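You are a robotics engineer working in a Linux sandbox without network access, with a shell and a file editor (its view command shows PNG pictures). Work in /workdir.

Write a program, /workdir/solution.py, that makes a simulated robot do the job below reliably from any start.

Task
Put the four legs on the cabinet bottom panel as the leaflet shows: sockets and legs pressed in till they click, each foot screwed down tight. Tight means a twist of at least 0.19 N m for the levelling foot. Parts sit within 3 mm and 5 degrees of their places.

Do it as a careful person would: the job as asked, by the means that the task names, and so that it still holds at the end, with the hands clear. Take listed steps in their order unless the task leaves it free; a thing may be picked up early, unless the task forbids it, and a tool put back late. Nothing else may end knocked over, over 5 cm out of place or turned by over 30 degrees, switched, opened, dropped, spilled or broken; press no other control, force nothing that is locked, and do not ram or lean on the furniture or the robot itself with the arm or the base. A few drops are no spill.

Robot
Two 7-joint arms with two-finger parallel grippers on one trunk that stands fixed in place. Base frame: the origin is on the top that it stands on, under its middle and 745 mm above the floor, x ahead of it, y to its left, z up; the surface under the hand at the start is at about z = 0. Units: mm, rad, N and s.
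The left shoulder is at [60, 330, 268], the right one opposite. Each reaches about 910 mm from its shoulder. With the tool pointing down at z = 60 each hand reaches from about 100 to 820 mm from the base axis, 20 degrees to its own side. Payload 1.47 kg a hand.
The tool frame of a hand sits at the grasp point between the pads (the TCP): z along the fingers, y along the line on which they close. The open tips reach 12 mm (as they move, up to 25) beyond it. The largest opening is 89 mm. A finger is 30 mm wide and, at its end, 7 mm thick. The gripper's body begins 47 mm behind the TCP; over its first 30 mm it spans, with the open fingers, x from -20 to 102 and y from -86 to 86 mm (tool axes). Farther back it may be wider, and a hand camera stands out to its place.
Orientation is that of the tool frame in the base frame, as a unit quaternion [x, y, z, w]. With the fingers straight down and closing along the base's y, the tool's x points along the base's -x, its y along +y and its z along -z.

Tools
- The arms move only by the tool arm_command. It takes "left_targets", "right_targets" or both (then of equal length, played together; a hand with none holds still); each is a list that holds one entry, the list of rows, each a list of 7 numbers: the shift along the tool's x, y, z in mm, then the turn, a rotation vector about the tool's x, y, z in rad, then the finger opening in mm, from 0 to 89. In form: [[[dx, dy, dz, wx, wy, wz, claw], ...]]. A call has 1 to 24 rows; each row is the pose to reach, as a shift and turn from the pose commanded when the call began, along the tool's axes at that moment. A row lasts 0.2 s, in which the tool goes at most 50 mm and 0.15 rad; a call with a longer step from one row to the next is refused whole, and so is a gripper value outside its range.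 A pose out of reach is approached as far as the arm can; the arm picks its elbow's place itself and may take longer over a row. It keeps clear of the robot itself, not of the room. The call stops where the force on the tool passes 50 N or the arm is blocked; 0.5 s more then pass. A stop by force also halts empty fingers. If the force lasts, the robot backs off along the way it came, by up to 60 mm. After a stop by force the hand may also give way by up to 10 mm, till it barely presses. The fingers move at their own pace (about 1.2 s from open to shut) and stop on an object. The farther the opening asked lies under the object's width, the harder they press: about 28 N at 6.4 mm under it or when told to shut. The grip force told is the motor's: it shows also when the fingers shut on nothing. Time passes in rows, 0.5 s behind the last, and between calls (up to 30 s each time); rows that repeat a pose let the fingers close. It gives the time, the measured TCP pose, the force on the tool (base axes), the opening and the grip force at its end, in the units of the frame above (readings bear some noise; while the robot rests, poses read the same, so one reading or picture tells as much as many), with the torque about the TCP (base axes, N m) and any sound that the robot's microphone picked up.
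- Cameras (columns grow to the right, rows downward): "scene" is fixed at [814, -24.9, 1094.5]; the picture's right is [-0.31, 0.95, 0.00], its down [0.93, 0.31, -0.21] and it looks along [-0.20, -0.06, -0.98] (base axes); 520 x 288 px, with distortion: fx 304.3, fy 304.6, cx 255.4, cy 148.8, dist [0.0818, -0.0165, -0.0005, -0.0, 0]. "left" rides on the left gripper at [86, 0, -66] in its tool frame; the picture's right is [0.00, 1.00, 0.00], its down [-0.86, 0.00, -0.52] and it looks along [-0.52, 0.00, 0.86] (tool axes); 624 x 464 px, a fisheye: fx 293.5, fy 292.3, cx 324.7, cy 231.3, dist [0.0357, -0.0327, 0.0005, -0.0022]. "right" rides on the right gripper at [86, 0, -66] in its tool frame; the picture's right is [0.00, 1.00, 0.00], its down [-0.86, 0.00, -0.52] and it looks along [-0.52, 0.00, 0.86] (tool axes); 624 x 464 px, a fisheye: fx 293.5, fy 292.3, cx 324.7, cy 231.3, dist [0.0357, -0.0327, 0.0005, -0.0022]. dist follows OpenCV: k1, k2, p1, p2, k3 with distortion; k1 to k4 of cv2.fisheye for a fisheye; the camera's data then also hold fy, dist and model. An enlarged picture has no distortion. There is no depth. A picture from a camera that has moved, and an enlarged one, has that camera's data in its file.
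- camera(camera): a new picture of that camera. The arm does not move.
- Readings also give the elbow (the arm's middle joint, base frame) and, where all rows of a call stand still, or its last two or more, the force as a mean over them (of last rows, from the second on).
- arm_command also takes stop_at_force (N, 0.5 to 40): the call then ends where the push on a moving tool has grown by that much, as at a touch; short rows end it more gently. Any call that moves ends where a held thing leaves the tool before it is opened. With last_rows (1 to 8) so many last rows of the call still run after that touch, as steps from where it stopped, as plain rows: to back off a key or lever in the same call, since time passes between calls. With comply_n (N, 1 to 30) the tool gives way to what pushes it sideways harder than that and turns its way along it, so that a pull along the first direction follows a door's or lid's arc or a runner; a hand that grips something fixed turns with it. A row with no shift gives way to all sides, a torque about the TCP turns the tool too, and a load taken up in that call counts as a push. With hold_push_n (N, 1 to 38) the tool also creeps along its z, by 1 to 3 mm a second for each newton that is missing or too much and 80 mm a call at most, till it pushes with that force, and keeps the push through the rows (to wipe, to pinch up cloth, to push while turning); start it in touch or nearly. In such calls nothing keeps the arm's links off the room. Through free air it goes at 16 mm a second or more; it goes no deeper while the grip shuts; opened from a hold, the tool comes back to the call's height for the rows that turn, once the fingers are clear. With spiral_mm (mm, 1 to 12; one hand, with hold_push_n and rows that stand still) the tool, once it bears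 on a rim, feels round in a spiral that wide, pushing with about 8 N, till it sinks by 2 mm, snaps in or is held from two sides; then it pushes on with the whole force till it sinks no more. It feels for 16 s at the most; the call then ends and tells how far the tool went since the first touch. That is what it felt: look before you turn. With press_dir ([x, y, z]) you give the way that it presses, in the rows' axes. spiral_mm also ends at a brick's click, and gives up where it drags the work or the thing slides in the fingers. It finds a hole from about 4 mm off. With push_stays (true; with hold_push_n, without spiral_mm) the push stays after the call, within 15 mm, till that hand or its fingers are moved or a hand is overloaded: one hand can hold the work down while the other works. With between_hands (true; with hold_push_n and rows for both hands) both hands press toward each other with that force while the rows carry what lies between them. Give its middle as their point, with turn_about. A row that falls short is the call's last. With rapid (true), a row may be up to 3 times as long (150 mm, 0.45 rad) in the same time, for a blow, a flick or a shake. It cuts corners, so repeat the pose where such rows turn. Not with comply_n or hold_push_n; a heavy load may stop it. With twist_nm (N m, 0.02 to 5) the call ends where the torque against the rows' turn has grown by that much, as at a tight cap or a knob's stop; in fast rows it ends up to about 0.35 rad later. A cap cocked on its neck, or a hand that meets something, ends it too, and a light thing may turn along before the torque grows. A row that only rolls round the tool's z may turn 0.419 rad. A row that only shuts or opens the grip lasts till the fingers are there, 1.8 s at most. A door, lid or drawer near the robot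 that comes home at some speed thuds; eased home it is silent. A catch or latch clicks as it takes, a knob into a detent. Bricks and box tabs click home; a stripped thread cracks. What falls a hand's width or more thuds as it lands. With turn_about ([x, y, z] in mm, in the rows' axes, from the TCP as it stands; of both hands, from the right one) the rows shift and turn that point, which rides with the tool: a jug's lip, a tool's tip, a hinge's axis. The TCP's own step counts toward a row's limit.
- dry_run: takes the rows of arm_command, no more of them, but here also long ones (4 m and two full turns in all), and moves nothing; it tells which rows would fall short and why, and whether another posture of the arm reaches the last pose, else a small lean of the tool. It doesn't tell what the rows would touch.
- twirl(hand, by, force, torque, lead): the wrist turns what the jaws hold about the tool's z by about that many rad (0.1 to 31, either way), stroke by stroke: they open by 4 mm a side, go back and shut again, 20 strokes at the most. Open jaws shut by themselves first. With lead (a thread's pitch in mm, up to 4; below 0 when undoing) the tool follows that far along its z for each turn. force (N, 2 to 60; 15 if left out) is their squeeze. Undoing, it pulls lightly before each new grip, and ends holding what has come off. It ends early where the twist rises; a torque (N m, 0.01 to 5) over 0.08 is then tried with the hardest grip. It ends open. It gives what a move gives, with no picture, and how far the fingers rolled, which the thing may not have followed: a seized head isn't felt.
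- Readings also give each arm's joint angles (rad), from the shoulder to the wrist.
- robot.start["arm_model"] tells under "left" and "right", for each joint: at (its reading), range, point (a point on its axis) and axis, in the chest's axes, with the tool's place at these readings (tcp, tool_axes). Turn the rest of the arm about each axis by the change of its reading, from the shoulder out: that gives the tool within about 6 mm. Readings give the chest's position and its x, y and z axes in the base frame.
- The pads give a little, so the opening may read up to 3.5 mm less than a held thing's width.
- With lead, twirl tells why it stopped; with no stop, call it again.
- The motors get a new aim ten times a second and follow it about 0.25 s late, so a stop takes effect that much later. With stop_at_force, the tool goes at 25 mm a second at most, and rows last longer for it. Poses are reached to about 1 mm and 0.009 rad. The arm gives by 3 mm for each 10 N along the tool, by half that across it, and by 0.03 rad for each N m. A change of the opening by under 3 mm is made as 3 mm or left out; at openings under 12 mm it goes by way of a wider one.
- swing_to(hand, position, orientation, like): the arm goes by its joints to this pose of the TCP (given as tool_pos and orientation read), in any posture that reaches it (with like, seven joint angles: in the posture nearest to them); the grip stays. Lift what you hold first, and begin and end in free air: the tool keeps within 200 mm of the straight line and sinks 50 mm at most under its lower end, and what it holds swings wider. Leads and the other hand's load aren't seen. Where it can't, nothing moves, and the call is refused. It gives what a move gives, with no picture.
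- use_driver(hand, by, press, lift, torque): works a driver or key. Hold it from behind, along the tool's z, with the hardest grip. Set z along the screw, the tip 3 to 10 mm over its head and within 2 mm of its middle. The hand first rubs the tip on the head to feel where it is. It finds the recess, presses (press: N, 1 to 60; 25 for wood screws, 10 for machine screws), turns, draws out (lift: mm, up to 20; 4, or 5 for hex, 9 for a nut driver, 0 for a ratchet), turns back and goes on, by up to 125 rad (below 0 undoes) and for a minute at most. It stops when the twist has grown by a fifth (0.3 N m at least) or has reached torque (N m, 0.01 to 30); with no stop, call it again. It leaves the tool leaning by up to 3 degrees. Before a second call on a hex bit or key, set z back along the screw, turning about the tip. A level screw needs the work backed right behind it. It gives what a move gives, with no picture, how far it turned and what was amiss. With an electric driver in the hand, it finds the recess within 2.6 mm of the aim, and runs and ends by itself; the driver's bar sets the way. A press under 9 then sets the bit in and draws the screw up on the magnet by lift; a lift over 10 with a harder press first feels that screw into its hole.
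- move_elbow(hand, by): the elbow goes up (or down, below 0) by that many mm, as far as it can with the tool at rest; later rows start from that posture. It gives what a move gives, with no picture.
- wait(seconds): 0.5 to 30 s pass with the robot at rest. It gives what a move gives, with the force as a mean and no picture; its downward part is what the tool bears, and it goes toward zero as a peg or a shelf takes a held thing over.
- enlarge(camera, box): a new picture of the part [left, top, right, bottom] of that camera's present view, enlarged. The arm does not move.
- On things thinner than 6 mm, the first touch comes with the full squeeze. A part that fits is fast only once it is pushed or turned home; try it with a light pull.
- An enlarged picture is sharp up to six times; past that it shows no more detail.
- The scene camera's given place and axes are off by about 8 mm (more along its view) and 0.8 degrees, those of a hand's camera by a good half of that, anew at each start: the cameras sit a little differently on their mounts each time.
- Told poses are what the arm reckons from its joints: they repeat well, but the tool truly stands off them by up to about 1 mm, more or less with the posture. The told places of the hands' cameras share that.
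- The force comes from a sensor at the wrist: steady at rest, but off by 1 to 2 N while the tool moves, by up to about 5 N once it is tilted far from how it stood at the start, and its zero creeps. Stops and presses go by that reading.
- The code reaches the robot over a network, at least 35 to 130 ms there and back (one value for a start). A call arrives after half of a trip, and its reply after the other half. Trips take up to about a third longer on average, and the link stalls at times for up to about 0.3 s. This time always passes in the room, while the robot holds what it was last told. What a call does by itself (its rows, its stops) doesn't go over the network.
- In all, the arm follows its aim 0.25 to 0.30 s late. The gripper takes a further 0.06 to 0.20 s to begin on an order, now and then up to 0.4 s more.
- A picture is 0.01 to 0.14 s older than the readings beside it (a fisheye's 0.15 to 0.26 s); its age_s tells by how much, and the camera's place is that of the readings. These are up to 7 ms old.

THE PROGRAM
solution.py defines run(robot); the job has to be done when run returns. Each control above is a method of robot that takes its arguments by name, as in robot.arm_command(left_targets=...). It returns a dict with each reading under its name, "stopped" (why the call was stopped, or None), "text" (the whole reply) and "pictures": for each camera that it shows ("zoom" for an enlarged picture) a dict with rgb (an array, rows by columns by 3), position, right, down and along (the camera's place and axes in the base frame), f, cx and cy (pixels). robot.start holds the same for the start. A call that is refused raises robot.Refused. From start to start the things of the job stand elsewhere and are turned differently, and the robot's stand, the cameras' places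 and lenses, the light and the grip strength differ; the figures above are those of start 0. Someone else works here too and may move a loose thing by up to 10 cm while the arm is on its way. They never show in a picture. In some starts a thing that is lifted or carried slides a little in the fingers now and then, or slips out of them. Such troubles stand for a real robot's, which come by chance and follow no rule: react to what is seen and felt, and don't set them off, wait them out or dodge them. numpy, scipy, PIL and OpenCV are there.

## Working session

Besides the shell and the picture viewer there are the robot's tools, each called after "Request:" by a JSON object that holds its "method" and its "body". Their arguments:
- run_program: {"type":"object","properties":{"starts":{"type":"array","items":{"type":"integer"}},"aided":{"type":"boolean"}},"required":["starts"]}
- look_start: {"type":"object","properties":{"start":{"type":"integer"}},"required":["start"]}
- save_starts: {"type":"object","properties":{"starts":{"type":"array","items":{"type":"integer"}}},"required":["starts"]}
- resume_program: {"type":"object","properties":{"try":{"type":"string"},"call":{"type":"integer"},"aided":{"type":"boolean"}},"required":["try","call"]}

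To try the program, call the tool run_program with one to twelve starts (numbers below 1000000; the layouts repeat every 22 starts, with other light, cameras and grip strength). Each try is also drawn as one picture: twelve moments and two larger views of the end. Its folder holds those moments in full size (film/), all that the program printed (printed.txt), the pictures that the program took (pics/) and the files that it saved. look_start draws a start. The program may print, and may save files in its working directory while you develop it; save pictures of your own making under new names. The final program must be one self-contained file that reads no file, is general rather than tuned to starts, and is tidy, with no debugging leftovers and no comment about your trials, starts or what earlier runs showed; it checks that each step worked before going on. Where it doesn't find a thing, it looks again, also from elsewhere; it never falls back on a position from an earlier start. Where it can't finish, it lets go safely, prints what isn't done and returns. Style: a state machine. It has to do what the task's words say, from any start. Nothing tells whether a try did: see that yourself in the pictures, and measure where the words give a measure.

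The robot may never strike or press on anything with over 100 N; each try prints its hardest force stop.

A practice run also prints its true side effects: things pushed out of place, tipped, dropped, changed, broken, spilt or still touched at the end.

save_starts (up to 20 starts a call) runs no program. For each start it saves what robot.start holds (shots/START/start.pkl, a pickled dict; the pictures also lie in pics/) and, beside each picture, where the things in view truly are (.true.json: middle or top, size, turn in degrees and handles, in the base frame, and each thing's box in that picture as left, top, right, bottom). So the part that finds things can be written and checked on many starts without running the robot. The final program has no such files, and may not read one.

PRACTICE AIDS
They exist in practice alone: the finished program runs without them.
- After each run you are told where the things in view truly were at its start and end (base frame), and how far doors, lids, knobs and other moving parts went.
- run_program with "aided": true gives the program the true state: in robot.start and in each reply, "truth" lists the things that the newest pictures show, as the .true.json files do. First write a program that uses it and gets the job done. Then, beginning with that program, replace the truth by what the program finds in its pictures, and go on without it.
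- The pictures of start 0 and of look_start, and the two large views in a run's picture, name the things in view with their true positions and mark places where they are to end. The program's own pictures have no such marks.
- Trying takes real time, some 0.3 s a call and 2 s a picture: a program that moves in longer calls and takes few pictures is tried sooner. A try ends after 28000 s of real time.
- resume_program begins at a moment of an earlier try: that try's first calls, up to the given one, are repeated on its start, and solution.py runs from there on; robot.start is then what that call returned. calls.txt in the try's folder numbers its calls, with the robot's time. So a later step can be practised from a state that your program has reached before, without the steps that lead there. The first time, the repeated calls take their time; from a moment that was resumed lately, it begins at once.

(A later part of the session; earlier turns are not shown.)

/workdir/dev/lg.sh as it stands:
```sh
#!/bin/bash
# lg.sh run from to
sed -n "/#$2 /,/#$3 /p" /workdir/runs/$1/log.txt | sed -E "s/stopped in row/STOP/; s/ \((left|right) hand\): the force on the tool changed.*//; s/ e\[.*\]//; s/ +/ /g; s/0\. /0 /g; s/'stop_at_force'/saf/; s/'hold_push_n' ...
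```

```bash
cd /workdir; sed -n 340,420p runs/040_start36/log.txt | sed -E "s/stopped in row/STOP/; s/ \((left|right) hand\): the force on the tool changed.*//; s/ e\[.*\]//; s/ +/ /g; s/0\. /0 /g; s/'stop_at_force'/saf/; s/'hold_push_n'/push/" | cut -c1-260
```

```text
 #241 310.0 l n9 [ 0.14 0.07 34.3 0 0 0 76. ] {saf: 6} -> [480.1, 188.6, 48.5] tilt[-4 2] F[0.2, 0.2, -0.2] T[-0.03, 0.02, -0.01] g76.0 j7 0.35 
 #242 look 49 left [('levelling foot', [479.0, 189.0, 27.0], 89.0, 0)]
 locate ['FOOT'] [479.21 188.64 48.5 ] [-0.97 0 0 ] moved [-0.45 -0.1 0 ] share 0.90
 #243 311.7 l n2 [0 0 0 0 0 0 0.] -> [480.0, 188.7, 48.7] tilt[-4 2] F[0.3, 0.1, 0.3] T[-0.01, 0.04, -0.01] g55.6 j7 0.35 
 #244 313.1 l n4 [ -0.12 -0.06 -30 0 0 0 0 ] -> [480.1, 188.6, 78.8] tilt[-4 2] F[0.0, -0.1, -0.7] T[0.01, -0.01, -0.01] g55.6 j7 0.34 
AIM the far left foot
 #245 314.6 l n4 [ -0.55 -0.27 -136.2 0 0 0 0 ] -> [479.1, 189.2, 214.9] tilt[2 0] F[0.1, 0.1, -0.2] T[-0.02, 0.0, -0.01] g55.6 j7 0.30 
 #246 316.4 l n6 [ 87.77 143.07 0.07 0 0 -0.02 0 ] -> [564.4, 43.6, 214.1] tilt[ 2 -2] F[0.0, 0.1, -0.7] T[-0.02, 0.01, -0.01] g55.6 j7 0.58 
 #247 look 50 left [('leg socket', [565.0, 45.0, 27.0], 90.0, 0), ('cabinet leg', [565.0, 45.0, 79.0], 90.0, 0), ('levelling foot', [564.0, 44.0, 193.0], 90.0, 1)]
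 held moved [-0.64 -0.56 0.25] [0 0 0.] share 0.76
 locate ['LEG'] [563.95 44.39 131. ] [0.09 0 0 ] moved [-0.91 -0.52 0 ] share 0.67
 #248 317.5 l n2 [ 0.47 -1.39 33.65 0 -0.01 0 0 ] -> [564.8, 45.8, 180.6] tilt[-6 4] F[0.2, 0.2, -0.3] T[-0.04, 0.03, -0.01] g55.6 j7 0.58 
 #249 318.9 l n4 [0.13 0.88 0.15 0 0 0 0 ] -> [565.0, 44.6, 180.7] tilt[-6 4] F[0.4, 0.1, -0.3] T[-0.02, 0.06, 0.0] g55.6 j7 0.58 
SET_FOOT the far left foot
 #250 322.1 l n13 [ 0.11 0.07 18.51 0 0 0 0 ] {saf: 2.5} -> [565.3, 44.5, 161.9] tilt[-6 6] F[-0.2, 0.1, -0.4] T[-0.03, -0.02, 0.0] g55.6 j7 0.58 
 #251 look 51 left [('leg socket', [565.0, 45.0, 27.0], 90.0, 0), ('cabinet leg', [565.0, 45.0, 79.0], 90.0, 0), ('levelling foot', [565.0, 45.0, 140.0], 90.0, 0)]
 locate ['LEG'] [562.93 44.37 131. ] [0.09 0 0 ] moved [-1.02 -0.03 0 ] share 0.41
 #252 323.6 l n2 [ 0 0 0 0 0 0 75.3] -> [565.3, 44.5, 161.7] tilt[-6 6] F[0.0, 0.2, 0.1] T[-0.03, 0.0, 0.0] g75.2 j7 0.58 
 #253 324.5 l n1 [ -0.18 -0.18 -29.55 0 0 0 75.3 ] -> [565.3, 44.7, 192.1] tilt[-4 4] F[0.4, -0.2, 0.1] T[0.02, 0.05, 0.0] g75.2 j7 0.58 
SCREW the far left foot
 #254 326.1 l n5 [ 0 0 0 0 0 -1.77 38. ] -> [565.0, 44.9, 191.6] tilt[-5 -3] F[0.4, 0.2, 0.0] T[-0.02, 0.05, 0.0] g38.4 j7 2.27 
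 #255 327.1 l n2 [ 0.23 -1.01 3.86 0 0 0 38. ] -> [563.6, 44.9, 187.6] tilt[-3 0] F[0.2, 0.2, -0.2] T[-0.04, 0.03, 0.0] g38.4 j7 2.27 
 #256 329.1 l n8 [-0 0.02 7.35 0 0 0 38. ] {saf: 2} -> [564.5, 44.6, 183.7] tilt[-3 0] F[-0.2, 0.0, 0.9] T[0.03, 0.02, 0.0] g37.9 j7 2.27 STOP 8
 #257 332.5 l n12 [ 0 0 0 0 0 4.7 38. ] {push: 3.2} -> [564.0, 44.3, 182.3] tilt[-2 4] F[1.4, 0.1, 3.4] T[-0.06, -0.05, 0.02] g38.4 j7 -2.21 
 #258 333.5 l n2 [ 0.01 0.03 -7. 0 0 0 38. ] -> [563.9, 44.8, 187.3] tilt[-2 4] F[0.4, 0.0, 0.0] T[0.0, 0.05, -0.01] g38.4 j7 -2.21 
 #259 336.4 l n12 [ 0 0 0 0 0 -4.56 38. ] -> [563.9, 44.8, 187.0] tilt[-3 0] F[-0.2, 0.1, -0.1] T[-0.02, -0.03, -0.01] g38.4 j7 2.14 
 #260 338.5 l n8 [-0 0.02 7.7 0 0 0 38. ] {saf: 2} -> [564.6, 44.4, 182.1] tilt[-4 1] F[-0.1, 0.1, 0.8] T[0.0, 0.02, -0.01] g38.4 j7 2.13 STOP 8
 #261 341.9 l n12 [ 0 0 0 0 0 4.7 38. ] {push: 3.2} -> [564.5, 44.8, 180.6] tilt[0 0] F[0.8, 1.4, 2.7] T[0.01, 0.03, 0.02] g38.4 j7 -2.35 
 #262 343.6 l n2 [ 0 0 -7. 0 0 0 38.] -> [564.1, 44.7, 187.5] tilt[-2 0] F[0.1, 0.2, -0.5] T[-0.04, 0.01, -0.01] g38.4 j7 -2.35 
 #263 347.4 l n12 [ 0 0 0 0 0 -4.7 38. ] -> [564.3, 44.9, 186.5] tilt[-3 -3] F[0.4, 0.0, -0.4] T[-0.01, 0.05, -0.01] g38.4 j7 2.13 
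 #264 348.8 l n4 [ 0.04 -0.35 1.4 0 0 0 38. ] -> [564.0, 45.1, 185.1] tilt[-3 -3] F[0.6, 0.0, 0.0] T[-0.01, 0.09, 0.0] g38.4 j7 2.13 
 #265 350.8 l n8 [ 0.02 0.02 7.5 0 0 0 38. ] {saf: 2} -> [564.2, 44.8, 180.8] tilt[-3 -3] F[-0.2, 0.3, 0.3] T[-0.01, 0.01, 0.0] g37.9 j7 2.13 STOP 8
 #266 354.1 l n12 [ 0 0 0 0 0 4.7 38. ] {push: 3.2} -> [563.8, 44.4, 178.9] tilt[2 2] F[0.7, 0.6, 3.7] T[-0.09, 0.03, 0.03] g38.4 j7 -2.35 
 #267 355.1 l n2 [-0.01 0.01 -7. 0 0 0 38. ] -> [563.4, 44.7, 183.8] tilt[-2 4] F[0.2, 0.4, -0.1] T[-0.07, 0.03, -0.01] g38.4 j7 -2.35 
 #268 358.1 l n12 [ 0 0 0 0 0 -4.7 38. ] -> [563.5, 43.8, 184.3] tilt[-3 3] F[-0.2, -0.5, 0.3] T[0.04, -0.01, -0.02] g38.4 j7 2.13 
 #269 359.4 l n4 [ 1.08 0.52 0.9 0 0 0 38. ] -> [564.3, 45.8, 183.6] tilt[-6 0] F[0.2, 0.1, 0.0] T[-0.02, 0.03, -0.01] g38.4 j7 2.12 
 #270 360.8 l n4 [-0.86 -0.4 0.2 0 0 0 38. ] -> [563.9, 45.0, 183.4] tilt[-6 0] F[0.4, 0.3, 0.1] T[-0.04, 0.05, -0.01] g38.4 j7 2.12 
 #271 362.7 l n8 [-0 0.04 7.5 0 0 0 38. ] {saf: 2} -> [564.5, 44.9, 178.9] tilt[-6 0] F[0.6, 0.0, 0.5] T[-0.04, 0.04, -0.01] g38.4 j7 2.12 STOP 6
 #272 366.0 l n12 [ 0 0 0 0 0 4.7 38. ] {push: 3.2} -> [564.6, 44.5, 177.2] tilt[-4 4] F[0.4, 0.1, 2.8] T[-0.07, -0.06, -0.01] g38.4 j7 -2.35 
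 #273 367.0 l n2 [ 0.03 0.03 -7. 0 0 0 38. ] -> [563.4, 44.7, 182.7] tilt[-4 4] F[0.2, 0.0, 0.0] T[0.0, 0.03, -0.01] g38.4 j7 -2.35 
 #274 369.9 l n12 [ 0 0 0 0 0 -4.7 38. ] -> [564.1, 44.1, 183.2] tilt[-4 1] F[0.3, -0.3, -0.4] T[0.03, 0.05, -0.01] g38.4 j7 2.13 
 #275 370.9 l n2 [ 0.82 -0.09 1.5 0 0 0 38. ] -> [563.7, 45.1, 181.7] tilt[-4 1] F[0.1, 0.1, 0.1] T[-0.01, 0.01, -0.01] g38.4 j7 2.13 
 #276 373.0 l n8 [-0.01 0.03 7.5 0 0 0 38. ] {saf: 2} -> [563.8, 45.5, 177.4] tilt[-4 1] F[-0.4, 0.5, 0.6] T[-0.05, 0.0, -0.01] g37.9 j7 2.12 STOP 7
 #277 376.3 l n12 [ 0 0 0 0 0 4.7 38. ] {push: 3.2} -> [563.8, 45.8, 175.5] tilt[0 2] F[0.7, 1.0, 2.7] T[-0.03, 0.05, 0.03] g38.4 j7 -2.35 
 #278 377.3 l n2 [-0 0.01 -7. 0 0 0 38. ] -> [564.1, 45.3, 181.2] tilt[0 2] F[0.4, 0.1, 0.1] T[-0.03, 0.05, -0.01] g38.4 j7 -2.35 
 #279 380.3 l n12 [ 0 0 0 0 0 -4.7 38. ] -> [564.3, 45.8, 181.6] tilt[-4 1] F[0.2, -0.2, 0.2] T[0.01, 0.02, -0.01] g38.4 j7 2.13 
 #280 381.2 l n2 [-0.86 -0.41 1.6 0 0 0 38. ] -> [563.3, 44.3, 180.0] tilt[-4 4] F[0.5, 0.2, 0.0] T[-0.03, 0.07, 0.0] g38.4 j7 2.13 
 #281 383.2 l n8 [-0.03 0.03 7.5 0 0 0 38. ] {saf: 2} -> [563.2, 44.5, 175.7] tilt[-4 4] F[0.0, 0.2, 0.9] T[-0.03, 0.03, -0.01] g38.4 j7 2.13 STOP 7
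 #282 385.3 l n7 [ 0 0 0 0 0 2.76 38. ] {push: 3.2} -> [563.3, 44.0, 174.9] tilt[0 4] F[1.4, -0.5, 3.3] T[-0.07, 0.05, 0.01] g38.4 j7 -0.52 
 #283 386.3 l n2 [-0.03 -0.02 -7. 0 0 0 38. ] -> [563.2, 44.4, 180.0] tilt[-6 6] F[0.3, 0.2, 0.0] T[-0.03, 0.05, -0.01] g38.4 j7 -0.51 
TIGHTEN the far left foot
 #284 387.5 l n3 [ 0 0 0 0 0 -1.13 68. ] -> [563.4, 44.0, 180.9] tilt[-4 4] F[0.3, 0.1, -0.3] T[-0.02, 0.05, -0.01] g68.5 j7 0.57 
 #285 389.7 l n8 [ 0.13 0.13 31.65 0 0 0 68. ] {saf: 3} -> [562.8, 44.9, 148.3] tilt[-6 4] F[0.4, -0.2, 0.0] T[0.03, 0.06, -0.01] g68.5 j7 0.57 
 #286 390.6 l n2 [ 0 0 0 0 0 0 68.] -> [563.0, 45.1, 148.6] tilt[-6 4] F[0.3, -0.2, 0.1] T[0.03, 0.04, -0.01] g68.5 j7 0.57 
 #287 look 52 left [('leg socket', [565.0, 45.0, 27.0], 90.0, 0), ('cabinet leg', [565.0, 44.0, 79.0], 63.0, 0), ('levelling foot', [565.0, 44.0, 129.0], 142.0, 0)]
 off centre 0.76
 locate ['FOOT'] [564.63 43.52 150.54] [0 0 0.] moved [ 0.68 -0.87 0.29] share 0.86
 #288 392.1 l n4 [ 0.97 0.61 0 0 0 0 68. ] -> [563.9, 44.2, 148.5] tilt[-6 4] F[0.6, -0.2, 0.2] T[0.03, 0.08, -0.01] g68.5 j7 0.57 
 #289 look 53 left [('leg socket', [565.0, 45.0, 27.0], 90.0, 0), ('cabinet leg', [565.0, 44.0, 79.0], 63.0, 0), ('levelling foot', [565.0, 44.0, 129.0], 142.0, 0)]
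 off centre 0.26
 locate ['FOOT'] [564.58 43.48 150.47] [0 0 0.] moved [ 0.63 -0.92 0.22] share 0.83
 #290 393.6 l n4 [ 0.4 0.21 0 0 0 0 68. ] -> [564.8, 43.6, 148.6] tilt[-6 4] F[0.0, 0.3, 0.0] T[-0.04, -0.01, -0.01] g68.5 j7 0.57 
 #291 look 54 left [('leg socket', [565.0, 45.0, 27.0], 90.0, 0), ('cabinet leg', [565.0, 44.0, 79.0], 63.0, 0), ('levelling foot', [565.0, 44.0, 129.0], 142.0, 0)]
 off centre -0.24
 locate ['FOOT'] [564.53 43.38 150.63] [0 0 0.] moved [ 0.58 -1.01 0.38] share 0.81
 #292 395.1 l n4 [-0.17 -0.19 0 0 0 0 68. ] -> [564.1, 43.9, 148.5] tilt[-6 4] F[0.4, 0.1, -0.1] T[-0.02, 0.05, -0.01] g68.5 j7 0.57 
 #293 look 55 left [('leg socket', [565.0, 45.0, 27.0], 90.0, 0), ('cabinet leg', [565.0, 44.0, 79.0], 63.0, 0), ('levelling foot', [565.0, 44.0, 129.0], 142.0, 0)]
 off centre 0.04
 locate ['FOOT'] [564.63 43.35 150.72] [0 0 0.] moved [ 0.68 -1.05 0.47] share 0.82
 #294 396.6 l n2 [ 0 0 0 0 0 0 60.] -> [564.1, 43.8, 148.6] tilt[-6 4] F[0.1, -0.2, -0.1] T[0.02, 0.0, -0.01] g60.3 j7 0.57 
 #295 397.6 l n2 [ 0 0 0 0 0 0 57.] -> [564.1, 43.8, 148.5] tilt[-6 4] F[0.1, 0.0, 0.0] T[-0.01, 0.01, -0.01] g57.3 j7 0.57 
 #296 398.5 l n2 [ 0 0 0 0 0 0 54.] -> [564.1, 43.7, 148.7] tilt[-6 4] F[0.1, 0.0, 0.2] T[0.01, 0.04, 0.01] g55.2 j7 0.57 
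 #297 399.4 l n1 [ 0 0 0 0 0 0.05 54. ] -> [564.2, 43.8, 148.9] tilt[-6 2] F[0.4, -0.7, 0.1] T[0.0, 0.04, 0.0] g54.7 j7 0.52 STOP 1 (left hand): the held thing left the tool; the commanded pose is now the measured one 
SETBACK STOP 1 (left hand): the held thing left the tool; the commanded pose is now the measured one
RECOVER the far left foot
 #298 400.7 l n2 [ 0 0 0 0 0 0 76.] -> [564.2, 43.8, 148.8] tilt[-6 2] F[0.5, -0.1, 0.2] T[0.01, 0.07, -0.01] g75.6 j7 0.52 
 #299 401.9 l n3 [ -0.31 -0.09 -51.2 0 0 0 76. ] -> [564.0, 44.2, 199.8] tilt[-6 2] F[0.4, 0.3, -0.3] T[-0.04, 0.06, -0.01] g75.6 j7 0.51 
GIVE_UP the far left foot
 #300 look 56 left [('leg socket', [565.0, 45.0, 27.0], 90.0, 0), ('cabinet leg', [565.0, 44.0, 79.0], 63.0, 0), ('levelling foot', [565.0, 44.0, 129.0], 142.0, 0)]
 #301 403.0 l n2 [ 0 0 0 0 0 0 76.] -> [564.2, 44.1, 199.7] tilt[-6 2] F[0.2, 0.0, -0.3] T[-0.01, 0.03, -0.01] g75.6 j7 0.51 
 #302 404.3 l n3 [ -0.61 -0.18 -100.3 0 0 0 76. ] -> [563.7, 43.7, 300.6] tilt[-6 2] F[0.6, -0.2, 0.2] T[0.03, 0.07, -0.01] g75.6 j7 0.50 
```

```bash
cd /workdir; ls runs/040_start36 runs/040_start36/film; grep -n "HEARD" runs/040_start36/log.txt | cut -c1-60,150-300; for r in 040_start3{2,3,4,5,7}; do echo == $r; grep -n "look.*levelling foot\|HEARD pop\|HEARD snap\|^TIGHTEN\|^SCREW\|^SET_FOOT" runs/$r/log.txt | sed -n '/SET_FOOT/,$p' | grep -v "^[0-9]*:  #[0-9]* look [0-9]* [a-z]* \[('levelling foot'" | sed -E "s/\('leg socket'[^)]*\), //; s/ n[0-9]+ \[.*HEARD/ HEARD/" | cut -c1-170 | awk '{k=$0; sub(/^[0-9]*: *#[0-9]* look [0-9]*/,"",k); if (k!=p) print; p=k}' | head -50; done
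```

```text
runs/040_start36:
calls.txt
film
film.png
log.txt
pics
printed.txt
solution.py
views.pkl

runs/040_start36/film:
00_0s.png
01_26s.png
02_51s.png
03_69s.png
04_92s.png
05_117s.png
06_149s.png
07_188s.png
08_235s.png
09_280s.png
10_347s.png
11_407s.png
85:  #70 84.5 l n7 [0. 0. 0. 0. 0. 0. 0.] {'hold_push_n': 2805] g42.8 j7 0.55 e[243 233 482]  HEARD snap
120:  #94 114.3 l n7 [0. 0. 0. 0. 0. 0. 0.] {'hold_push_n': .16] g42.8 j7 0.77 e[161 264 539]  HEARD snap
158:  #120 146.6 r n7 [0. 0. 0. 0. 0. 0. 0.] {'hold_push_n':, 0.02] g42.8 j7 -0.14 e[ 215 -267  514]  HEARD snap
192:  #143 175.8 r n7 [0. 0. 0. 0. 0. 0. 0.] {'hold_push_n':2, -0.08] g42.8 j7 0.13 e[ 104 -330  561]  HEARD snap
224:  #164 204.6 l n10 [0. 0. 0. 0. 0. 0. 0.] {'hold_push_n'0.58 e[225 254 503]  HEARD snap
258:  #187 237.1 l n10 [0. 0. 0. 0. 0. 0. 0.] {'hold_push_n'72 e[124 288 555]  HEARD snap
290:  #208 266.7 r n10 [0. 0. 0. 0. 0. 0. 0.] {'hold_push_n'9 j7 -0.04 e[ 182 -290  536]  HEARD snap
322:  #229 295.8 r n10 [0. 0. 0. 0. 0. 0. 0.] {'hold_push_n'9 j7 0.20 e[  44 -354  563]  HEARD snap
== 040_start32
366:SET_FOOT the far left foot
368:  #258 look 52 left [('cabinet leg', [566.0, 96.0, 79.0], 90.0, 0), ('levelling foot', [566.0, 96.0, 142.0], 97.0, 0)]
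374:  #260 look 53 left [('cabinet leg', [566.0, 96.0, 79.0], 90.0, 0), ('levelling foot', [566.0, 96.0, 194.0], 97.0, 0)]
378:SET_FOOT the far left foot
384:  #264 look 54 left [('cabinet leg', [566.0, 96.0, 79.0], 90.0, 0), ('levelling foot', [566.0, 95.0, 194.0], 97.0, 0)]
389:SET_FOOT the far left foot
395:  #269 look 55 left [('cabinet leg', [566.0, 96.0, 79.0], 90.0, 0), ('levelling foot', [566.0, 95.0, 194.0], 97.0, 0)]
403:SET_FOOT the far left foot
409:  #277 look 56 left [('cabinet leg', [566.0, 96.0, 79.0], 90.0, 0), ('levelling foot', [566.0, 96.0, 194.0], 97.0, 0)]
415:SET_FOOT the far left foot
417:  #282 look 57 left [('cabinet leg', [566.0, 96.0, 79.0], 90.0, 0), ('levelling foot', [566.0, 96.0, 142.0], 97.0, 0)]
423:  #284 look 58 left [('cabinet leg', [566.0, 96.0, 79.0], 90.0, 0), ('levelling foot', [565.0, 95.0, 193.0], 97.0, 0)]
428:SET_FOOT the far left foot
434:  #289 look 59 left [('cabinet leg', [566.0, 96.0, 79.0], 90.0, 0), ('levelling foot', [567.0, 95.0, 194.0], 97.0, 0)]
442:SET_FOOT the far left foot
448:  #297 look 60 left [('cabinet leg', [566.0, 96.0, 79.0], 90.0, 0), ('levelling foot', [566.0, 95.0, 193.0], 97.0, 0)]
452:SET_FOOT the far left foot
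458:  #301 look 61 left [('cabinet leg', [566.0, 96.0, 79.0], 90.0, 0), ('levelling foot', [567.0, 96.0, 194.0], 97.0, 0)]
== 040_start33
359:SET_FOOT the far left foot
361:  #257 look 51 left [('cabinet leg', [564.0, 195.0, 79.0], 90.0, 0), ('levelling foot', [564.0, 195.0, 140.0], 90.0, 0)]
365:SCREW the far left foot
396:TIGHTEN the far left foot
399:  #292 look 52 left [('cabinet leg', [564.0, 195.0, 79.0], 90.0, 0), ('levelling foot', [564.0, 195.0, 129.0], 114.0, 0)]
440:  #315 413.4 l HEARD pop
441:  #316 414.8 l HEARD snap
443:TIGHTEN the far left foot
447:  #321 look 61 left [('cabinet leg', [564.0, 195.0, 79.0], 88.0, 0), ('levelling foot', [564.0, 195.0, 129.0], 103.0, 0)]
469:  #338 look 63 left [('cabinet leg', [564.0, 195.0, 79.0], 88.0, 0), ('levelling foot', [564.0, 195.0, 129.0], 91.0, 0)]
488:  #350 look 66 left [('cabinet leg', [404.0, 195.0, 79.0], 90.0, 0), ('levelling foot', [404.0, 195.0, 193.0], 90.0, 1)]
493:SET_FOOT the near left foot
495:  #354 look 67 left [('cabinet leg', [404.0, 195.0, 79.0], 90.0, 0), ('levelling foot', [404.0, 195.0, 141.0], 90.0, 0)]
501:  #356 look 68 left [('cabinet leg', [404.0, 195.0, 79.0], 90.0, 0), ('levelling foot', [403.0, 195.0, 193.0], 90.0, 0)]
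507:SET_FOOT the near left foot
509:  #361 look 69 left [('cabinet leg', [404.0, 195.0, 79.0], 90.0, 0), ('levelling foot', [404.0, 195.0, 141.0], 90.0, 0)]
513:SCREW the near left foot
543:TIGHTEN the near left foot
547:  #396 look 70 left [('cabinet leg', [404.0, 195.0, 79.0], 90.0, 0), ('levelling foot', [404.0, 195.0, 129.0], 112.0, 0)]
573:  #415 look 73 left [('cabinet leg', [404.0, 195.0, 79.0], 90.0, 0), ('levelling foot', [404.0, 195.0, 129.0], 96.0, 0)]
593:  #428 look 76 right [('cabinet leg', [564.0, -145.0, 79.0], 90.0, 0), ('levelling foot', [565.0, -144.0, 193.0], 90.0, 1)]
598:SET_FOOT the far right foot
600:  #432 look 77 right [('cabinet leg', [564.0, -145.0, 79.0], 90.0, 0), ('levelling foot', [564.0, -145.0, 141.0], 90.0, 0)]
604:SCREW the far right foot
627:TIGHTEN the far right foot
632:  #461 look 78 right [('cabinet leg', [565.0, -144.0, 79.0], 79.0, 0), ('levelling foot', [565.0, -144.0, 129.0], 115.0, 0)]
666:  #486 look 82 right [('cabinet leg', [565.0, -144.0, 79.0], 79.0, 0), ('levelling foot', [565.0, -144.0, 129.0], 87.0, 0)]
684:  #497 look 85 right [('cabinet leg', [404.0, -145.0, 79.0], 90.0, 0), ('levelling foot', [403.0, -146.0, 192.0], 90.0, 0)]
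691:SET_FOOT the near right foot
693:  #503 look 86 right [('cabinet leg', [404.0, -145.0, 79.0], 90.0, 0), ('levelling foot', [404.0, -145.0, 140.0], 90.0, 0)]
697:SCREW the near right foot
715:  #523 706.7 r HEARD pop
716:  #524 707.7 r HEARD snap
722:TIGHTEN the near right foot
726:  #533 look 87 right [('cabinet leg', [404.0, -145.0, 79.0], 89.0, 0), ('levelling foot', [404.0, -145.0, 129.0], 137.0, 0)]
757:  #559 look 89 right [('cabinet leg', [404.0, -145.0, 79.0], 89.0, 0), ('levelling foot', [404.0, -145.0, 129.0], 95.0, 0)]
== 040_start34
367:SET_FOOT the far left foot
369:  #259 look 53 left [('cabinet leg', [564.0, 95.0, 79.0], 90.0, 0), ('levelling foot', [564.0, 95.0, 140.0], 90.0, 0)]
375:  #261 look 54 left [('cabinet leg', [564.0, 95.0, 79.0], 90.0, 0), ('levelling foot', [563.0, 95.0, 193.0], 90.0, 0)]
379:SET_FOOT the far left foot
385:  #265 look 55 left [('cabinet leg', [564.0, 95.0, 79.0], 90.0, 0), ('levelling foot', [563.0, 96.0, 193.0], 90.0, 0)]
389:SET_FOOT the far left foot
395:  #269 look 56 left [('cabinet leg', [564.0, 95.0, 79.0], 90.0, 0), ('levelling foot', [563.0, 96.0, 193.0], 90.0, 0)]
399:SET_FOOT the far left foot
405:  #273 look 57 left [('cabinet leg', [564.0, 95.0, 79.0], 90.0, 0), ('levelling foot', [563.0, 95.0, 194.0], 90.0, 0)]
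409:SET_FOOT the far left foot
411:  #276 look 58 left [('cabinet leg', [564.0, 95.0, 79.0], 90.0, 0), ('levelling foot', [563.0, 95.0, 140.0], 90.0, 0)]
417:  #278 look 59 left [('cabinet leg', [564.0, 95.0, 79.0], 90.0, 0), ('levelling foot', [563.0, 95.0, 193.0], 90.0, 0)]
421:SET_FOOT the far left foot
427:  #282 look 60 left [('cabinet leg', [564.0, 95.0, 79.0], 90.0, 0), ('levelling foot', [562.0, 94.0, 193.0], 90.0, 0)]
431:SET_FOOT the far left foot
437:  #286 look 61 left [('cabinet leg', [564.0, 95.0, 79.0], 90.0, 0), ('levelling foot', [563.0, 96.0, 194.0], 90.0, 0)]
441:SET_FOOT the far left foot
443:  #289 look 62 left [('cabinet leg', [564.0, 95.0, 79.0], 90.0, 0), ('levelling foot', [564.0, 95.0, 140.0], 90.0, 0)]
449:  #291 look 63 left [('cabinet leg', [564.0, 95.0, 79.0], 90.0, 0), ('levelling foot', [563.0, 95.0, 193.0], 90.0, 0)]
452:  #294 look 64 left [('cabinet leg', [564.0, 95.0, 79.0], 90.0, 0), ('levelling foot', [564.0, 95.0, 138.0], 90.0, 0)]
== 040_start35
351:SET_FOOT the far left foot
353:  #249 look 51 left [('cabinet leg', [565.0, 195.0, 79.0], 90.0, 0), ('levelling foot', [565.0, 195.0, 141.0], 90.0, 0)]
359:  #251 look 52 left [('cabinet leg', [565.0, 195.0, 79.0], 90.0, 0), ('levelling foot', [565.0, 195.0, 194.0], 90.0, 0)]
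363:SET_FOOT the far left foot
365:  #254 look 53 left [('cabinet leg', [565.0, 195.0, 79.0], 90.0, 0), ('levelling foot', [565.0, 195.0, 142.0], 90.0, 0)]
369:SCREW the far left foot
397:TIGHTEN the far left foot
401:  #287 look 54 left [('cabinet leg', [565.0, 195.0, 79.0], 90.0, 0), ('levelling foot', [565.0, 195.0, 129.0], 113.0, 0)]
419:  #302 look 55 left [('cabinet leg', [565.0, 195.0, 79.0], 90.0, 0), ('levelling foot', [565.0, 195.0, 129.0], 97.0, 0)]
437:  #313 look 58 left [('cabinet leg', [405.0, 195.0, 79.0], 90.0, 0), ('levelling foot', [405.0, 195.0, 193.0], 90.0, 0)]
441:SET_FOOT the near left foot
443:  #316 look 59 left [('cabinet leg', [405.0, 195.0, 79.0], 90.0, 0), ('levelling foot', [405.0, 195.0, 141.0], 90.0, 0)]
449:  #318 look 60 left [('cabinet leg', [405.0, 195.0, 79.0], 90.0, 0), ('levelling foot', [405.0, 195.0, 194.0], 90.0, 0)]
453:SET_FOOT the near left foot
455:  #321 look 61 left [('cabinet leg', [405.0, 195.0, 79.0], 90.0, 0), ('levelling foot', [405.0, 195.0, 140.0], 90.0, 0)]
461:  #323 look 62 left [('cabinet leg', [405.0, 195.0, 79.0], 90.0, 0), ('levelling foot', [404.0, 195.0, 194.0], 90.0, 0)]
465:SET_FOOT the near left foot
467:  #326 look 63 left [('cabinet leg', [405.0, 195.0, 79.0], 90.0, 0), ('levelling foot', [405.0, 195.0, 140.0], 90.0, 0)]
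473:  #328 look 64 left [('cabinet leg', [405.0, 195.0, 79.0], 90.0, 0), ('levelling foot', [405.0, 195.0, 194.0], 90.0, 0)]
481:SET_FOOT the near left foot
487:  #336 look 65 left [('cabinet leg', [405.0, 195.0, 79.0], 90.0, 0), ('levelling foot', [405.0, 195.0, 194.0], 90.0, 0)]
493:SET_FOOT the near left foot
495:  #341 look 66 left [('cabinet leg', [405.0, 195.0, 79.0], 90.0, 0), ('levelling foot', [405.0, 195.0, 141.0], 90.0, 0)]
501:  #343 look 67 left [('cabinet leg', [405.0, 195.0, 79.0], 90.0, 0), ('levelling foot', [405.0, 195.0, 194.0], 90.0, 0)]
506:SET_FOOT the near left foot
508:  #347 look 68 left [('cabinet leg', [405.0, 195.0, 79.0], 90.0, 0), ('levelling foot', [405.0, 195.0, 142.0], 90.0, 0)]
514:  #349 look 69 left [('cabinet leg', [405.0, 195.0, 79.0], 90.0, 0), ('levelling foot', [405.0, 195.0, 193.0], 90.0, 0)]
518:SET_FOOT the near left foot
520:  #352 look 70 left [('cabinet leg', [405.0, 195.0, 79.0], 90.0, 0), ('levelling foot', [405.0, 195.0, 141.0], 90.0, 0)]
524:SCREW the near left foot
558:TIGHTEN the near left foot
562:  #391 look 71 left [('cabinet leg', [405.0, 195.0, 79.0], 90.0, 0), ('levelling foot', [405.0, 195.0, 129.0], 117.0, 0)]
585:  #409 look 73 left [('cabinet leg', [405.0, 195.0, 79.0], 90.0, 0), ('levelling foot', [405.0, 195.0, 129.0], 98.0, 0)]
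605:  #422 look 76 right [('cabinet leg', [565.0, -145.0, 79.0], 90.0, 0), ('levelling foot', [565.0, -145.0, 194.0], 90.0, 0)]
611:SET_FOOT the far right foot
613:  #427 look 77 right [('cabinet leg', [565.0, -145.0, 79.0], 90.0, 0), ('levelling foot', [564.0, -145.0, 141.0], 90.0, 0)]
619:  #429 look 78 right [('cabinet leg', [565.0, -145.0, 79.0], 90.0, 0), ('levelling foot', [564.0, -145.0, 193.0], 90.0, 0)]
623:SET_FOOT the far right foot
629:  #433 look 79 right [('cabinet leg', [565.0, -145.0, 79.0], 90.0, 0), ('levelling foot', [565.0, -145.0, 194.0], 90.0, 0)]
633:SET_FOOT the far right foot
639:  #437 look 80 right [('cabinet leg', [565.0, -145.0, 79.0], 90.0, 0), ('levelling foot', [565.0, -145.0, 194.0], 90.0, 0)]
646:SET_FOOT the far right foot
648:  #443 look 81 right [('cabinet leg', [565.0, -145.0, 79.0], 90.0, 0), ('levelling foot', [564.0, -145.0, 141.0], 90.0, 0)]
652:SCREW the far right foot
674:TIGHTEN the far right foot
678:  #470 look 82 right [('cabinet leg', [565.0, -145.0, 79.0], 90.0, 0), ('levelling foot', [565.0, -145.0, 129.0], 111.0, 0)]
703:  #488 look 85 right [('cabinet leg', [565.0, -145.0, 79.0], 90.0, 0), ('levelling foot', [565.0, -145.0, 129.0], 97.0, 0)]
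721:  #499 look 88 right [('cabinet leg', [405.0, -145.0, 79.0], 90.0, 0), ('levelling foot', [404.0, -145.0, 193.0], 90.0, 0)]
728:SET_FOOT the near right foot
730:  #505 look 89 right [('cabinet leg', [405.0, -145.0, 79.0], 90.0, 0), ('levelling foot', [404.0, -145.0, 141.0], 90.0, 0)]
== 040_start37
359:SET_FOOT the far left foot
361:  #257 look 51 left [('cabinet leg', [565.0, 95.0, 79.0], 90.0, 0), ('levelling foot', [565.0, 95.0, 140.0], 84.0, 0)]
365:SCREW the far left foot
393:TIGHTEN the far left foot
397:  #290 look 52 left [('cabinet leg', [565.0, 95.0, 79.0], 90.0, 0), ('levelling foot', [565.0, 95.0, 129.0], 104.0, 0)]
```

```bash
cd /workdir; dev/lg.sh 040_start33 432 487 200; sed -n '1,3p;435,445p' runs/040_start33/calls.txt | cut -c1-300
```

```text
 #432 look 77 right [('leg socket', [564.0, -145.0, 27.0], 90.0, 0), ('cabinet leg', [564.0, -145.0, 79.0], 90.0, 0), ('levelling foot', [564.0, -145.0, 141.0], 90.0, 0)]
 locate ['LEG'] [ 563.55 -145.46 131. ] [0.16 0 0 ] moved [-1.02 0.15 0 ] share 0.48
 #433 569.6 r n2 [ 0 0 0 0 0 0 75.3] -> [566.2, -144.8, 162.8] tilt[ 2 -4] F[-0.7, -0.3, -1.5] T[0.05, -0.12, 0.0] g75.2 j7 0.35 
 #434 570.4 r n1 [ 0.06 0.11 -28.45 0 0 0 75.3 ] -> [565.4, -145.0, 191.6] tilt[ 2 -2] F[-0.8, -0.4, -1.9] T[0.06, -0.12, 0.0] g75.2 j7 0.35 
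SCREW the far right foot
 #435 572.3 r n7 [ 0 0 0 0 0 -2.7 38. ] -> [565.9, -144.7, 191.8] tilt[0 0] F[-0.7, -0.6, -1.0] T[0.09, -0.11, 0.0] g38.4 j7 -2.29 
 #436 573.3 r n2 [ 1.23 -0.53 4.05 0 0 0 38. ] -> [564.9, -144.8, 187.8] tilt[0 0] F[-0.6, -0.5, -1.5] T[0.07, -0.1, 0.0] g38.4 j7 -2.29 
 #437 575.1 r n8 [ 0 0 7.55 0 0 0 38. ] {saf: 2} -> [564.7, -144.7, 183.3] tilt[0 0] F[-0.7, -0.5, -0.9] T[0.07, -0.13, 0.0] g38.4 j7 -2.29 STOP 6
 #438 578.6 r n12 [ 0 0 0 0 0 4.7 38. ] {push: 3.2} -> [564.9, -145.7, 181.1] tilt[ 1 -2] F[-1.9, -1.3, 2.4] T[0.06, 0.0, 0.04] g38.4 j7 2.31 
 #439 579.5 r n2 [ 0.01 -0.01 -7. 0 0 0 38. ] -> [564.8, -144.2, 185.8] tilt[ 1 -2] F[-0.7, -0.4, -1.4] T[0.05, -0.1, 0.01] g38.4 j7 2.31 
 #440 582.7 r n12 [ 0 0 0 0 0 -4.66 38. ] -> [564.9, -145.3, 185.9] tilt[ 5 -5] F[-0.8, -0.2, -1.5] T[0.04, -0.12, 0.0] g38.4 j7 -2.23 
 #441 584.7 r n8 [ 0.05 0.02 7.8 0 0 0 38. ] {saf: 2} -> [564.9, -144.3, 181.4] tilt[ 5 -5] F[-1.1, -0.7, -0.4] T[0.06, -0.1, 0.01] g38.0 j7 -2.23 STOP 7
 #442 588.0 r n12 [ 0 0 0 0 0 4.7 38. ] {push: 3.2} -> [564.7, -145.6, 179.2] tilt[0 0] F[-2.8, -1.0, 3.7] T[0.08, 0.03, 0.03] g38.4 j7 2.35 
 #443 589.0 r n2 [ 0 0 -7. 0 0 0 38.] -> [564.8, -144.8, 183.8] tilt[0 0] F[-0.5, -0.7, -1.4] T[0.1, -0.09, 0.0] g38.4 j7 2.35 
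 #444 592.0 r n12 [ 0 0 0 0 0 -4.7 38. ] -> [565.0, -145.1, 183.1] tilt[ 4 -1] F[-0.4, -0.5, -1.5] T[0.08, -0.06, 0.01] g38.4 j7 -2.24 
 #445 593.9 r n7 [ 0.03 -0.01 6.9 0 0 0 38. ] {saf: 2} -> [565.1, -145.0, 179.1] tilt[2 1] F[-0.6, -0.5, -0.7] T[0.07, -0.05, 0.01] g38.4 j7 -2.23 STOP 7
 #446 597.3 r n12 [ 0 0 0 0 0 4.7 38. ] {push: 3.2} -> [565.0, -145.8, 176.7] tilt[ 1 -2] F[-1.3, -1.5, 2.4] T[0.02, -0.1, 0.04] g38.4 j7 2.36 
 #447 598.3 r n2 [ 0.01 -0.01 -7. 0 0 0 38. ] -> [565.2, -144.9, 181.6] tilt[ 1 -2] F[-0.6, -0.4, -1.5] T[0.07, -0.1, 0.0] g38.4 j7 2.35 
 #448 601.3 r n12 [ 0 0 0 0 0 -4.7 38. ] -> [564.8, -145.6, 181.3] tilt[ 5 -3] F[-0.4, -0.5, -1.0] T[0.07, -0.07, 0.0] g38.4 j7 -2.23 
 #449 602.6 r n4 [ 0.64 0.73 0.1 0 0 0 38. ] -> [564.7, -143.9, 181.4] tilt[ 5 -3] F[-0.6, -0.3, -1.3] T[0.05, -0.11, 0.0] g38.4 j7 -2.23 
 #450 604.4 r n8 [ 0.05 0 7.7 0 0 0 38. ] {saf: 2} -> [564.5, -144.4, 177.0] tilt[ 5 -3] F[-0.4, -0.3, -0.6] T[0.04, -0.1, 0.0] g38.4 j7 -2.23 STOP 6
 #451 607.8 r n12 [ 0 0 0 0 0 4.7 38. ] {push: 3.2} -> [565.1, -144.5, 174.6] tilt[ 1 -2] F[-0.6, -2.3, 1.9] T[0.09, -0.03, 0.03] g38.4 j7 2.36 
 #452 608.7 r n2 [ 0.01 -0.01 -7. 0 0 0 38. ] -> [564.7, -144.4, 179.0] tilt[ 1 -2] F[-0.3, -0.9, -1.4] T[0.14, -0.07, -0.01] g38.4 j7 2.35 
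 #453 611.7 r n12 [ 0 0 0 0 0 -4.7 38. ] -> [564.8, -144.7, 178.7] tilt[0 2] F[-0.7, -0.3, -1.7] T[0.04, -0.12, -0.01] g38.4 j7 -2.24 
 #454 613.8 r n8 [-0 -0.01 7.1 0 0 0 38. ] {saf: 2} -> [565.2, -144.1, 174.7] tilt[0 2] F[-0.8, -0.7, -0.6] T[0.09, -0.11, 0.0] g38.4 j7 -2.23 STOP 8
 #455 615.2 r n4 [ 0 0 0 0 0 1.29 38. ] {push: 3.2} -> [565.1, -144.5, 174.1] tilt[ 1 -2] F[-1.4, -2.2, 4.1] T[0.04, 0.03, 0.04] g38.4 j7 -0.97 
 #456 616.1 r n2 [-0.01 0.01 -7. 0 0 0 38. ] -> [564.2, -144.3, 178.4] tilt[ 1 -2] F[-0.3, -0.5, -1.7] T[0.07, -0.06, 0.0] g38.4 j7 -0.98 
TIGHTEN the far right foot
 #457 617.5 r n4 [ 0 0 0 0 0 1.38 68. ] -> [564.5, -143.6, 178.5] tilt[-2 -4] F[-0.3, -0.3, -1.2] T[0.04, -0.05, 0.0] g68.4 j7 0.38 
 #458 618.5 r n2 [ 0.06 1.07 -1.75 0 0 0 68. ] -> [565.0, -144.7, 179.9] tilt[-2 -4] F[-0.4, -0.2, -1.4] T[0.02, -0.06, 0.0] g68.4 j7 0.37 
 #459 620.7 r n8 [ 0.06 -0.12 30.65 0 0 0 68. ] {saf: 3} -> [564.8, -145.2, 149.2] tilt[-2 -6] F[-0.6, -0.5, -1.2] T[0.08, -0.1, 0.0] g68.4 j7 0.37 
 #460 621.6 r n2 [ 0 0 0 0 0 0 68.] -> [564.7, -145.1, 149.3] tilt[-2 -4] F[-0.4, -0.8, -1.2] T[0.11, -0.07, 0.0] g68.4 j7 0.37 
 #461 look 78 right [('leg socket', [564.0, -145.0, 27.0], 90.0, 0), ('cabinet leg', [565.0, -144.0, 79.0], 79.0, 0), ('levelling foot', [565.0, -144.0, 129.0], 115.0, 0)]
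 off centre -0.75
 locate ['FOOT'] [ 565.29 -145.19 149.98] [0 0 0.] moved [ 0.72 0.41 -0.27] share 0.93
 #462 623.1 r n4 [ 0.35 -0.6 0 0 0 0 68. ] -> [565.6, -144.6, 149.1] tilt[-2 -6] F[-0.4, -0.6, -1.6] T[0.09, -0.07, 0.0] g68.4 j7 0.37 
 #463 look 79 right [('leg socket', [564.0, -145.0, 27.0], 90.0, 0), ('cabinet leg', [565.0, -144.0, 79.0], 79.0, 0), ('levelling foot', [565.0, -144.0, 129.0], 115.0, 0)]
 off centre -0.23
 locate ['FOOT'] [ 565.46 -145.11 149.92] [0 0 0.] moved [ 0.9 0.49 -0.33] share 0.94
 #464 624.6 r n4 [-0.08 -0.19 0 0 0 0 68. ] -> [565.0, -144.5, 149.2] tilt[-2 -6] F[-0.3, -0.4, -1.6] T[0.07, -0.05, 0.0] g68.4 j7 0.37 
 #465 look 80 right [('leg socket', [564.0, -145.0, 27.0], 90.0, 0), ('cabinet leg', [565.0, -144.0, 79.0], 79.0, 0), ('levelling foot', [565.0, -144.0, 129.0], 115.0, 0)]
 off centre -0.46
 locate ['FOOT'] [ 565.1 -144.9 149.66] [0 0 0.] moved [ 0.53 0.71 -0.59] share 0.95
 #466 626.1 r n4 [ 0.06 -0.37 0 0 0 0 68. ] -> [565.2, -144.2, 149.1] tilt[-2 -4] F[-0.2, -0.1, -1.2] T[0.01, -0.05, 0.0] g68.4 j7 0.37 
 #467 look 81 right [('leg socket', [564.0, -145.0, 27.0], 90.0, 0), ('cabinet leg', [565.0, -144.0, 79.0], 79.0, 0), ('levelling foot', [565.0, -144.0, 129.0], 115.0, 0)]
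 off centre -0.11
 locate ['FOOT'] [ 565.24 -145.04 149.71] [0 0 0.] moved [ 0.67 0.56 -0.54] share 0.91
 #468 627.4 r n2 [ 0 0 0 0 0 0 60.] -> [565.2, -144.2, 149.1] tilt[-2 -4] F[-0.1, -0.3, -1.3] T[0.04, -0.03, 0.0] g60.4 j7 0.37 
 #469 628.4 r n2 [ 0 0 0 0 0 0 57.] -> [565.2, -144.3, 149.1] tilt[-2 -6] F[-0.3, -0.2, -1.4] T[0.02, -0.06, 0.0] g57.2 j7 0.37 
 #470 629.3 r n2 [ 0 0 0 0 0 0 54.] -> [565.2, -144.0, 149.3] tilt[-2 -4] F[-0.5, -0.1, -0.7] T[0.03, -0.07, 0.0] g55.7 j7 0.37 
 #471 630.1 r n1 [ 0 0 0 0 0 0.05 54. ] -> [565.2, -144.0, 149.3] tilt[-2 -4] F[-0.1, -0.1, -1.4] T[0.01, -0.04, 0.02] g55.7 j7 0.41 
 #472 630.9 r n1 [ 0 0 0 0 0 0.05 54. ] -> [565.2, -144.1, 149.3] tilt[-2 -4] F[-0.2, -0.1, -1.5] T[0.01, -0.05, 0.04] g55.7 j7 0.46 
 #473 631.6 r n1 [ 0 0 0 0 0 0.05 54. ] -> [565.2, -144.1, 149.3] tilt[-2 -4] F[-0.6, -0.4, -1.3] T[0.05, -0.11, 0.05] g55.7 j7 0.52 
 #474 632.4 r n1 [ 0 0 0 0 0 0.05 54. ] -> [565.2, -144.1, 149.3] tilt[-2 -2] F[-0.6, -0.4, -1.6] T[0.05, -0.09, 0.09] g55.7 j7 0.56 
 #475 633.2 r n1 [ 0 0 0 0 0 0.05 54. ] -> [565.2, -144.1, 149.3] tilt[-2 -4] F[-0.1, -0.6, -1.4] T[0.06, -0.04, 0.11] g55.7 j7 0.61 
 #476 633.9 r n1 [ 0 0 0 0 0 0.05 54. ] -> [565.2, -144.1, 149.2] tilt[-3 -4] F[-0.2, -0.7, -1.0] T[0.06, -0.06, 0.16] g55.7 j7 0.65 
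 #477 634.7 r n1 [ 0 0 0 0 0 0.05 54. ] -> [565.2, -144.1, 149.2] tilt[-3 -4] F[0.0, -0.6, -1.3] T[0.03, -0.03, 0.2] g55.7 j7 0.70 
 #478 635.5 r n1 [ 0 0 0 0 0 0.05 54. ] -> [565.2, -144.1, 149.2] tilt[-3 -4] F[-0.1, -1.1, -1.3] T[0.13, -0.03, 0.22] g55.7 j7 0.74 
 #479 636.2 r n1 [ 0 0 0 0 0 0.05 54. ] -> [565.2, -144.2, 149.2] tilt[-3 -3] F[-0.2, -0.4, -1.3] T[0.06, -0.04, 0.25] g55.7 j7 0.79 
 #480 637.0 r n1 [ 0 0 0 0 0 0.05 54. ] -> [565.2, -144.2, 149.1] tilt[-3 -3] F[-0.5, -0.7, -1.5] T[0.08, -0.08, 0.31] g55.7 j7 0.84 
 #481 638.4 r n2 [ 0 0 0 0 0 0 75.3] -> [565.2, -144.2, 149.1] tilt[-3 -3] F[-0.6, -0.4, -1.2] T[0.05, -0.1, -0.01] g75.2 j7 0.85 
 #482 639.5 r n2 [ -0.03 0.14 -33.15 0 0 0 75.3 ] -> [565.8, -143.7, 182.7] tilt[2 0] F[-0.1, 0.2, -1.4] T[-0.03, -0.02, 0.01] g75.2 j7 0.85 
VERIFY the far right foot
 #483 640.4 r n2 [ 0.05 -0.01 -27.55 0 0 0 75.3 ] -> [565.2, -143.8, 209.6] tilt[2 0] F[-0.7, -0.2, -1.9] T[0.03, -0.13, -0.01] g75.2 j7 0.85 
 #484 641.5 r n2 [ 0 0 0 0 0 -0.5 75.3] -> [565.3, -143.7, 209.6] tilt[2 0] F[-0.6, -0.1, -1.7] T[0.02, -0.1, 0.0] g75.2 j7 0.36 
 #485 642.5 r n2 [ -0.71 1.9 -15.65 0 0 0 75.3 ] -> [564.5, -146.2, 225.2] tilt[2 0] F[-0.5, -0.4, -1.5] T[0.05, -0.08, 0.0] g75.2 j7 0.35 
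 #486 look 82 right [('leg socket', [564.0, -145.0, 27.0], 90.0, 0), ('cabinet leg', [565.0, -144.0, 79.0], 79.0, 0), ('levelling foot', [565.0, -144.0, 129.0], 87.0, 0)]
 locate ['FOOT'] [ 565.49 -144.81 149.46] [0.16 0 0 ] moved [ 0.92 0.8 -0.79] share 0.95
PLAN the far right foot
FIND the near right foot
 #487 644.7 r n7 [-79.7 224.95 25.04 0 0 0 76. ] -> [486.1, -371.5, 201.0] tilt[2 0] F[-0.2, 0.0, -1.3] T[-0.01, -0.04, 0.0] g75.2 j7 -0.09 
1 2.2 s arm_command
2 4.0 s arm_command
3 6.1 s arm_command
435 572.3 s arm_command
436 573.3 s arm_command
437 575.1 s arm_command
438 578.6 s arm_command
439 579.5 s arm_command
440 582.7 s arm_command
441 584.7 s arm_command
442 588.0 s arm_command
443 589.0 s arm_command
444 592.0 s arm_command
445 593.9 s arm_command
```

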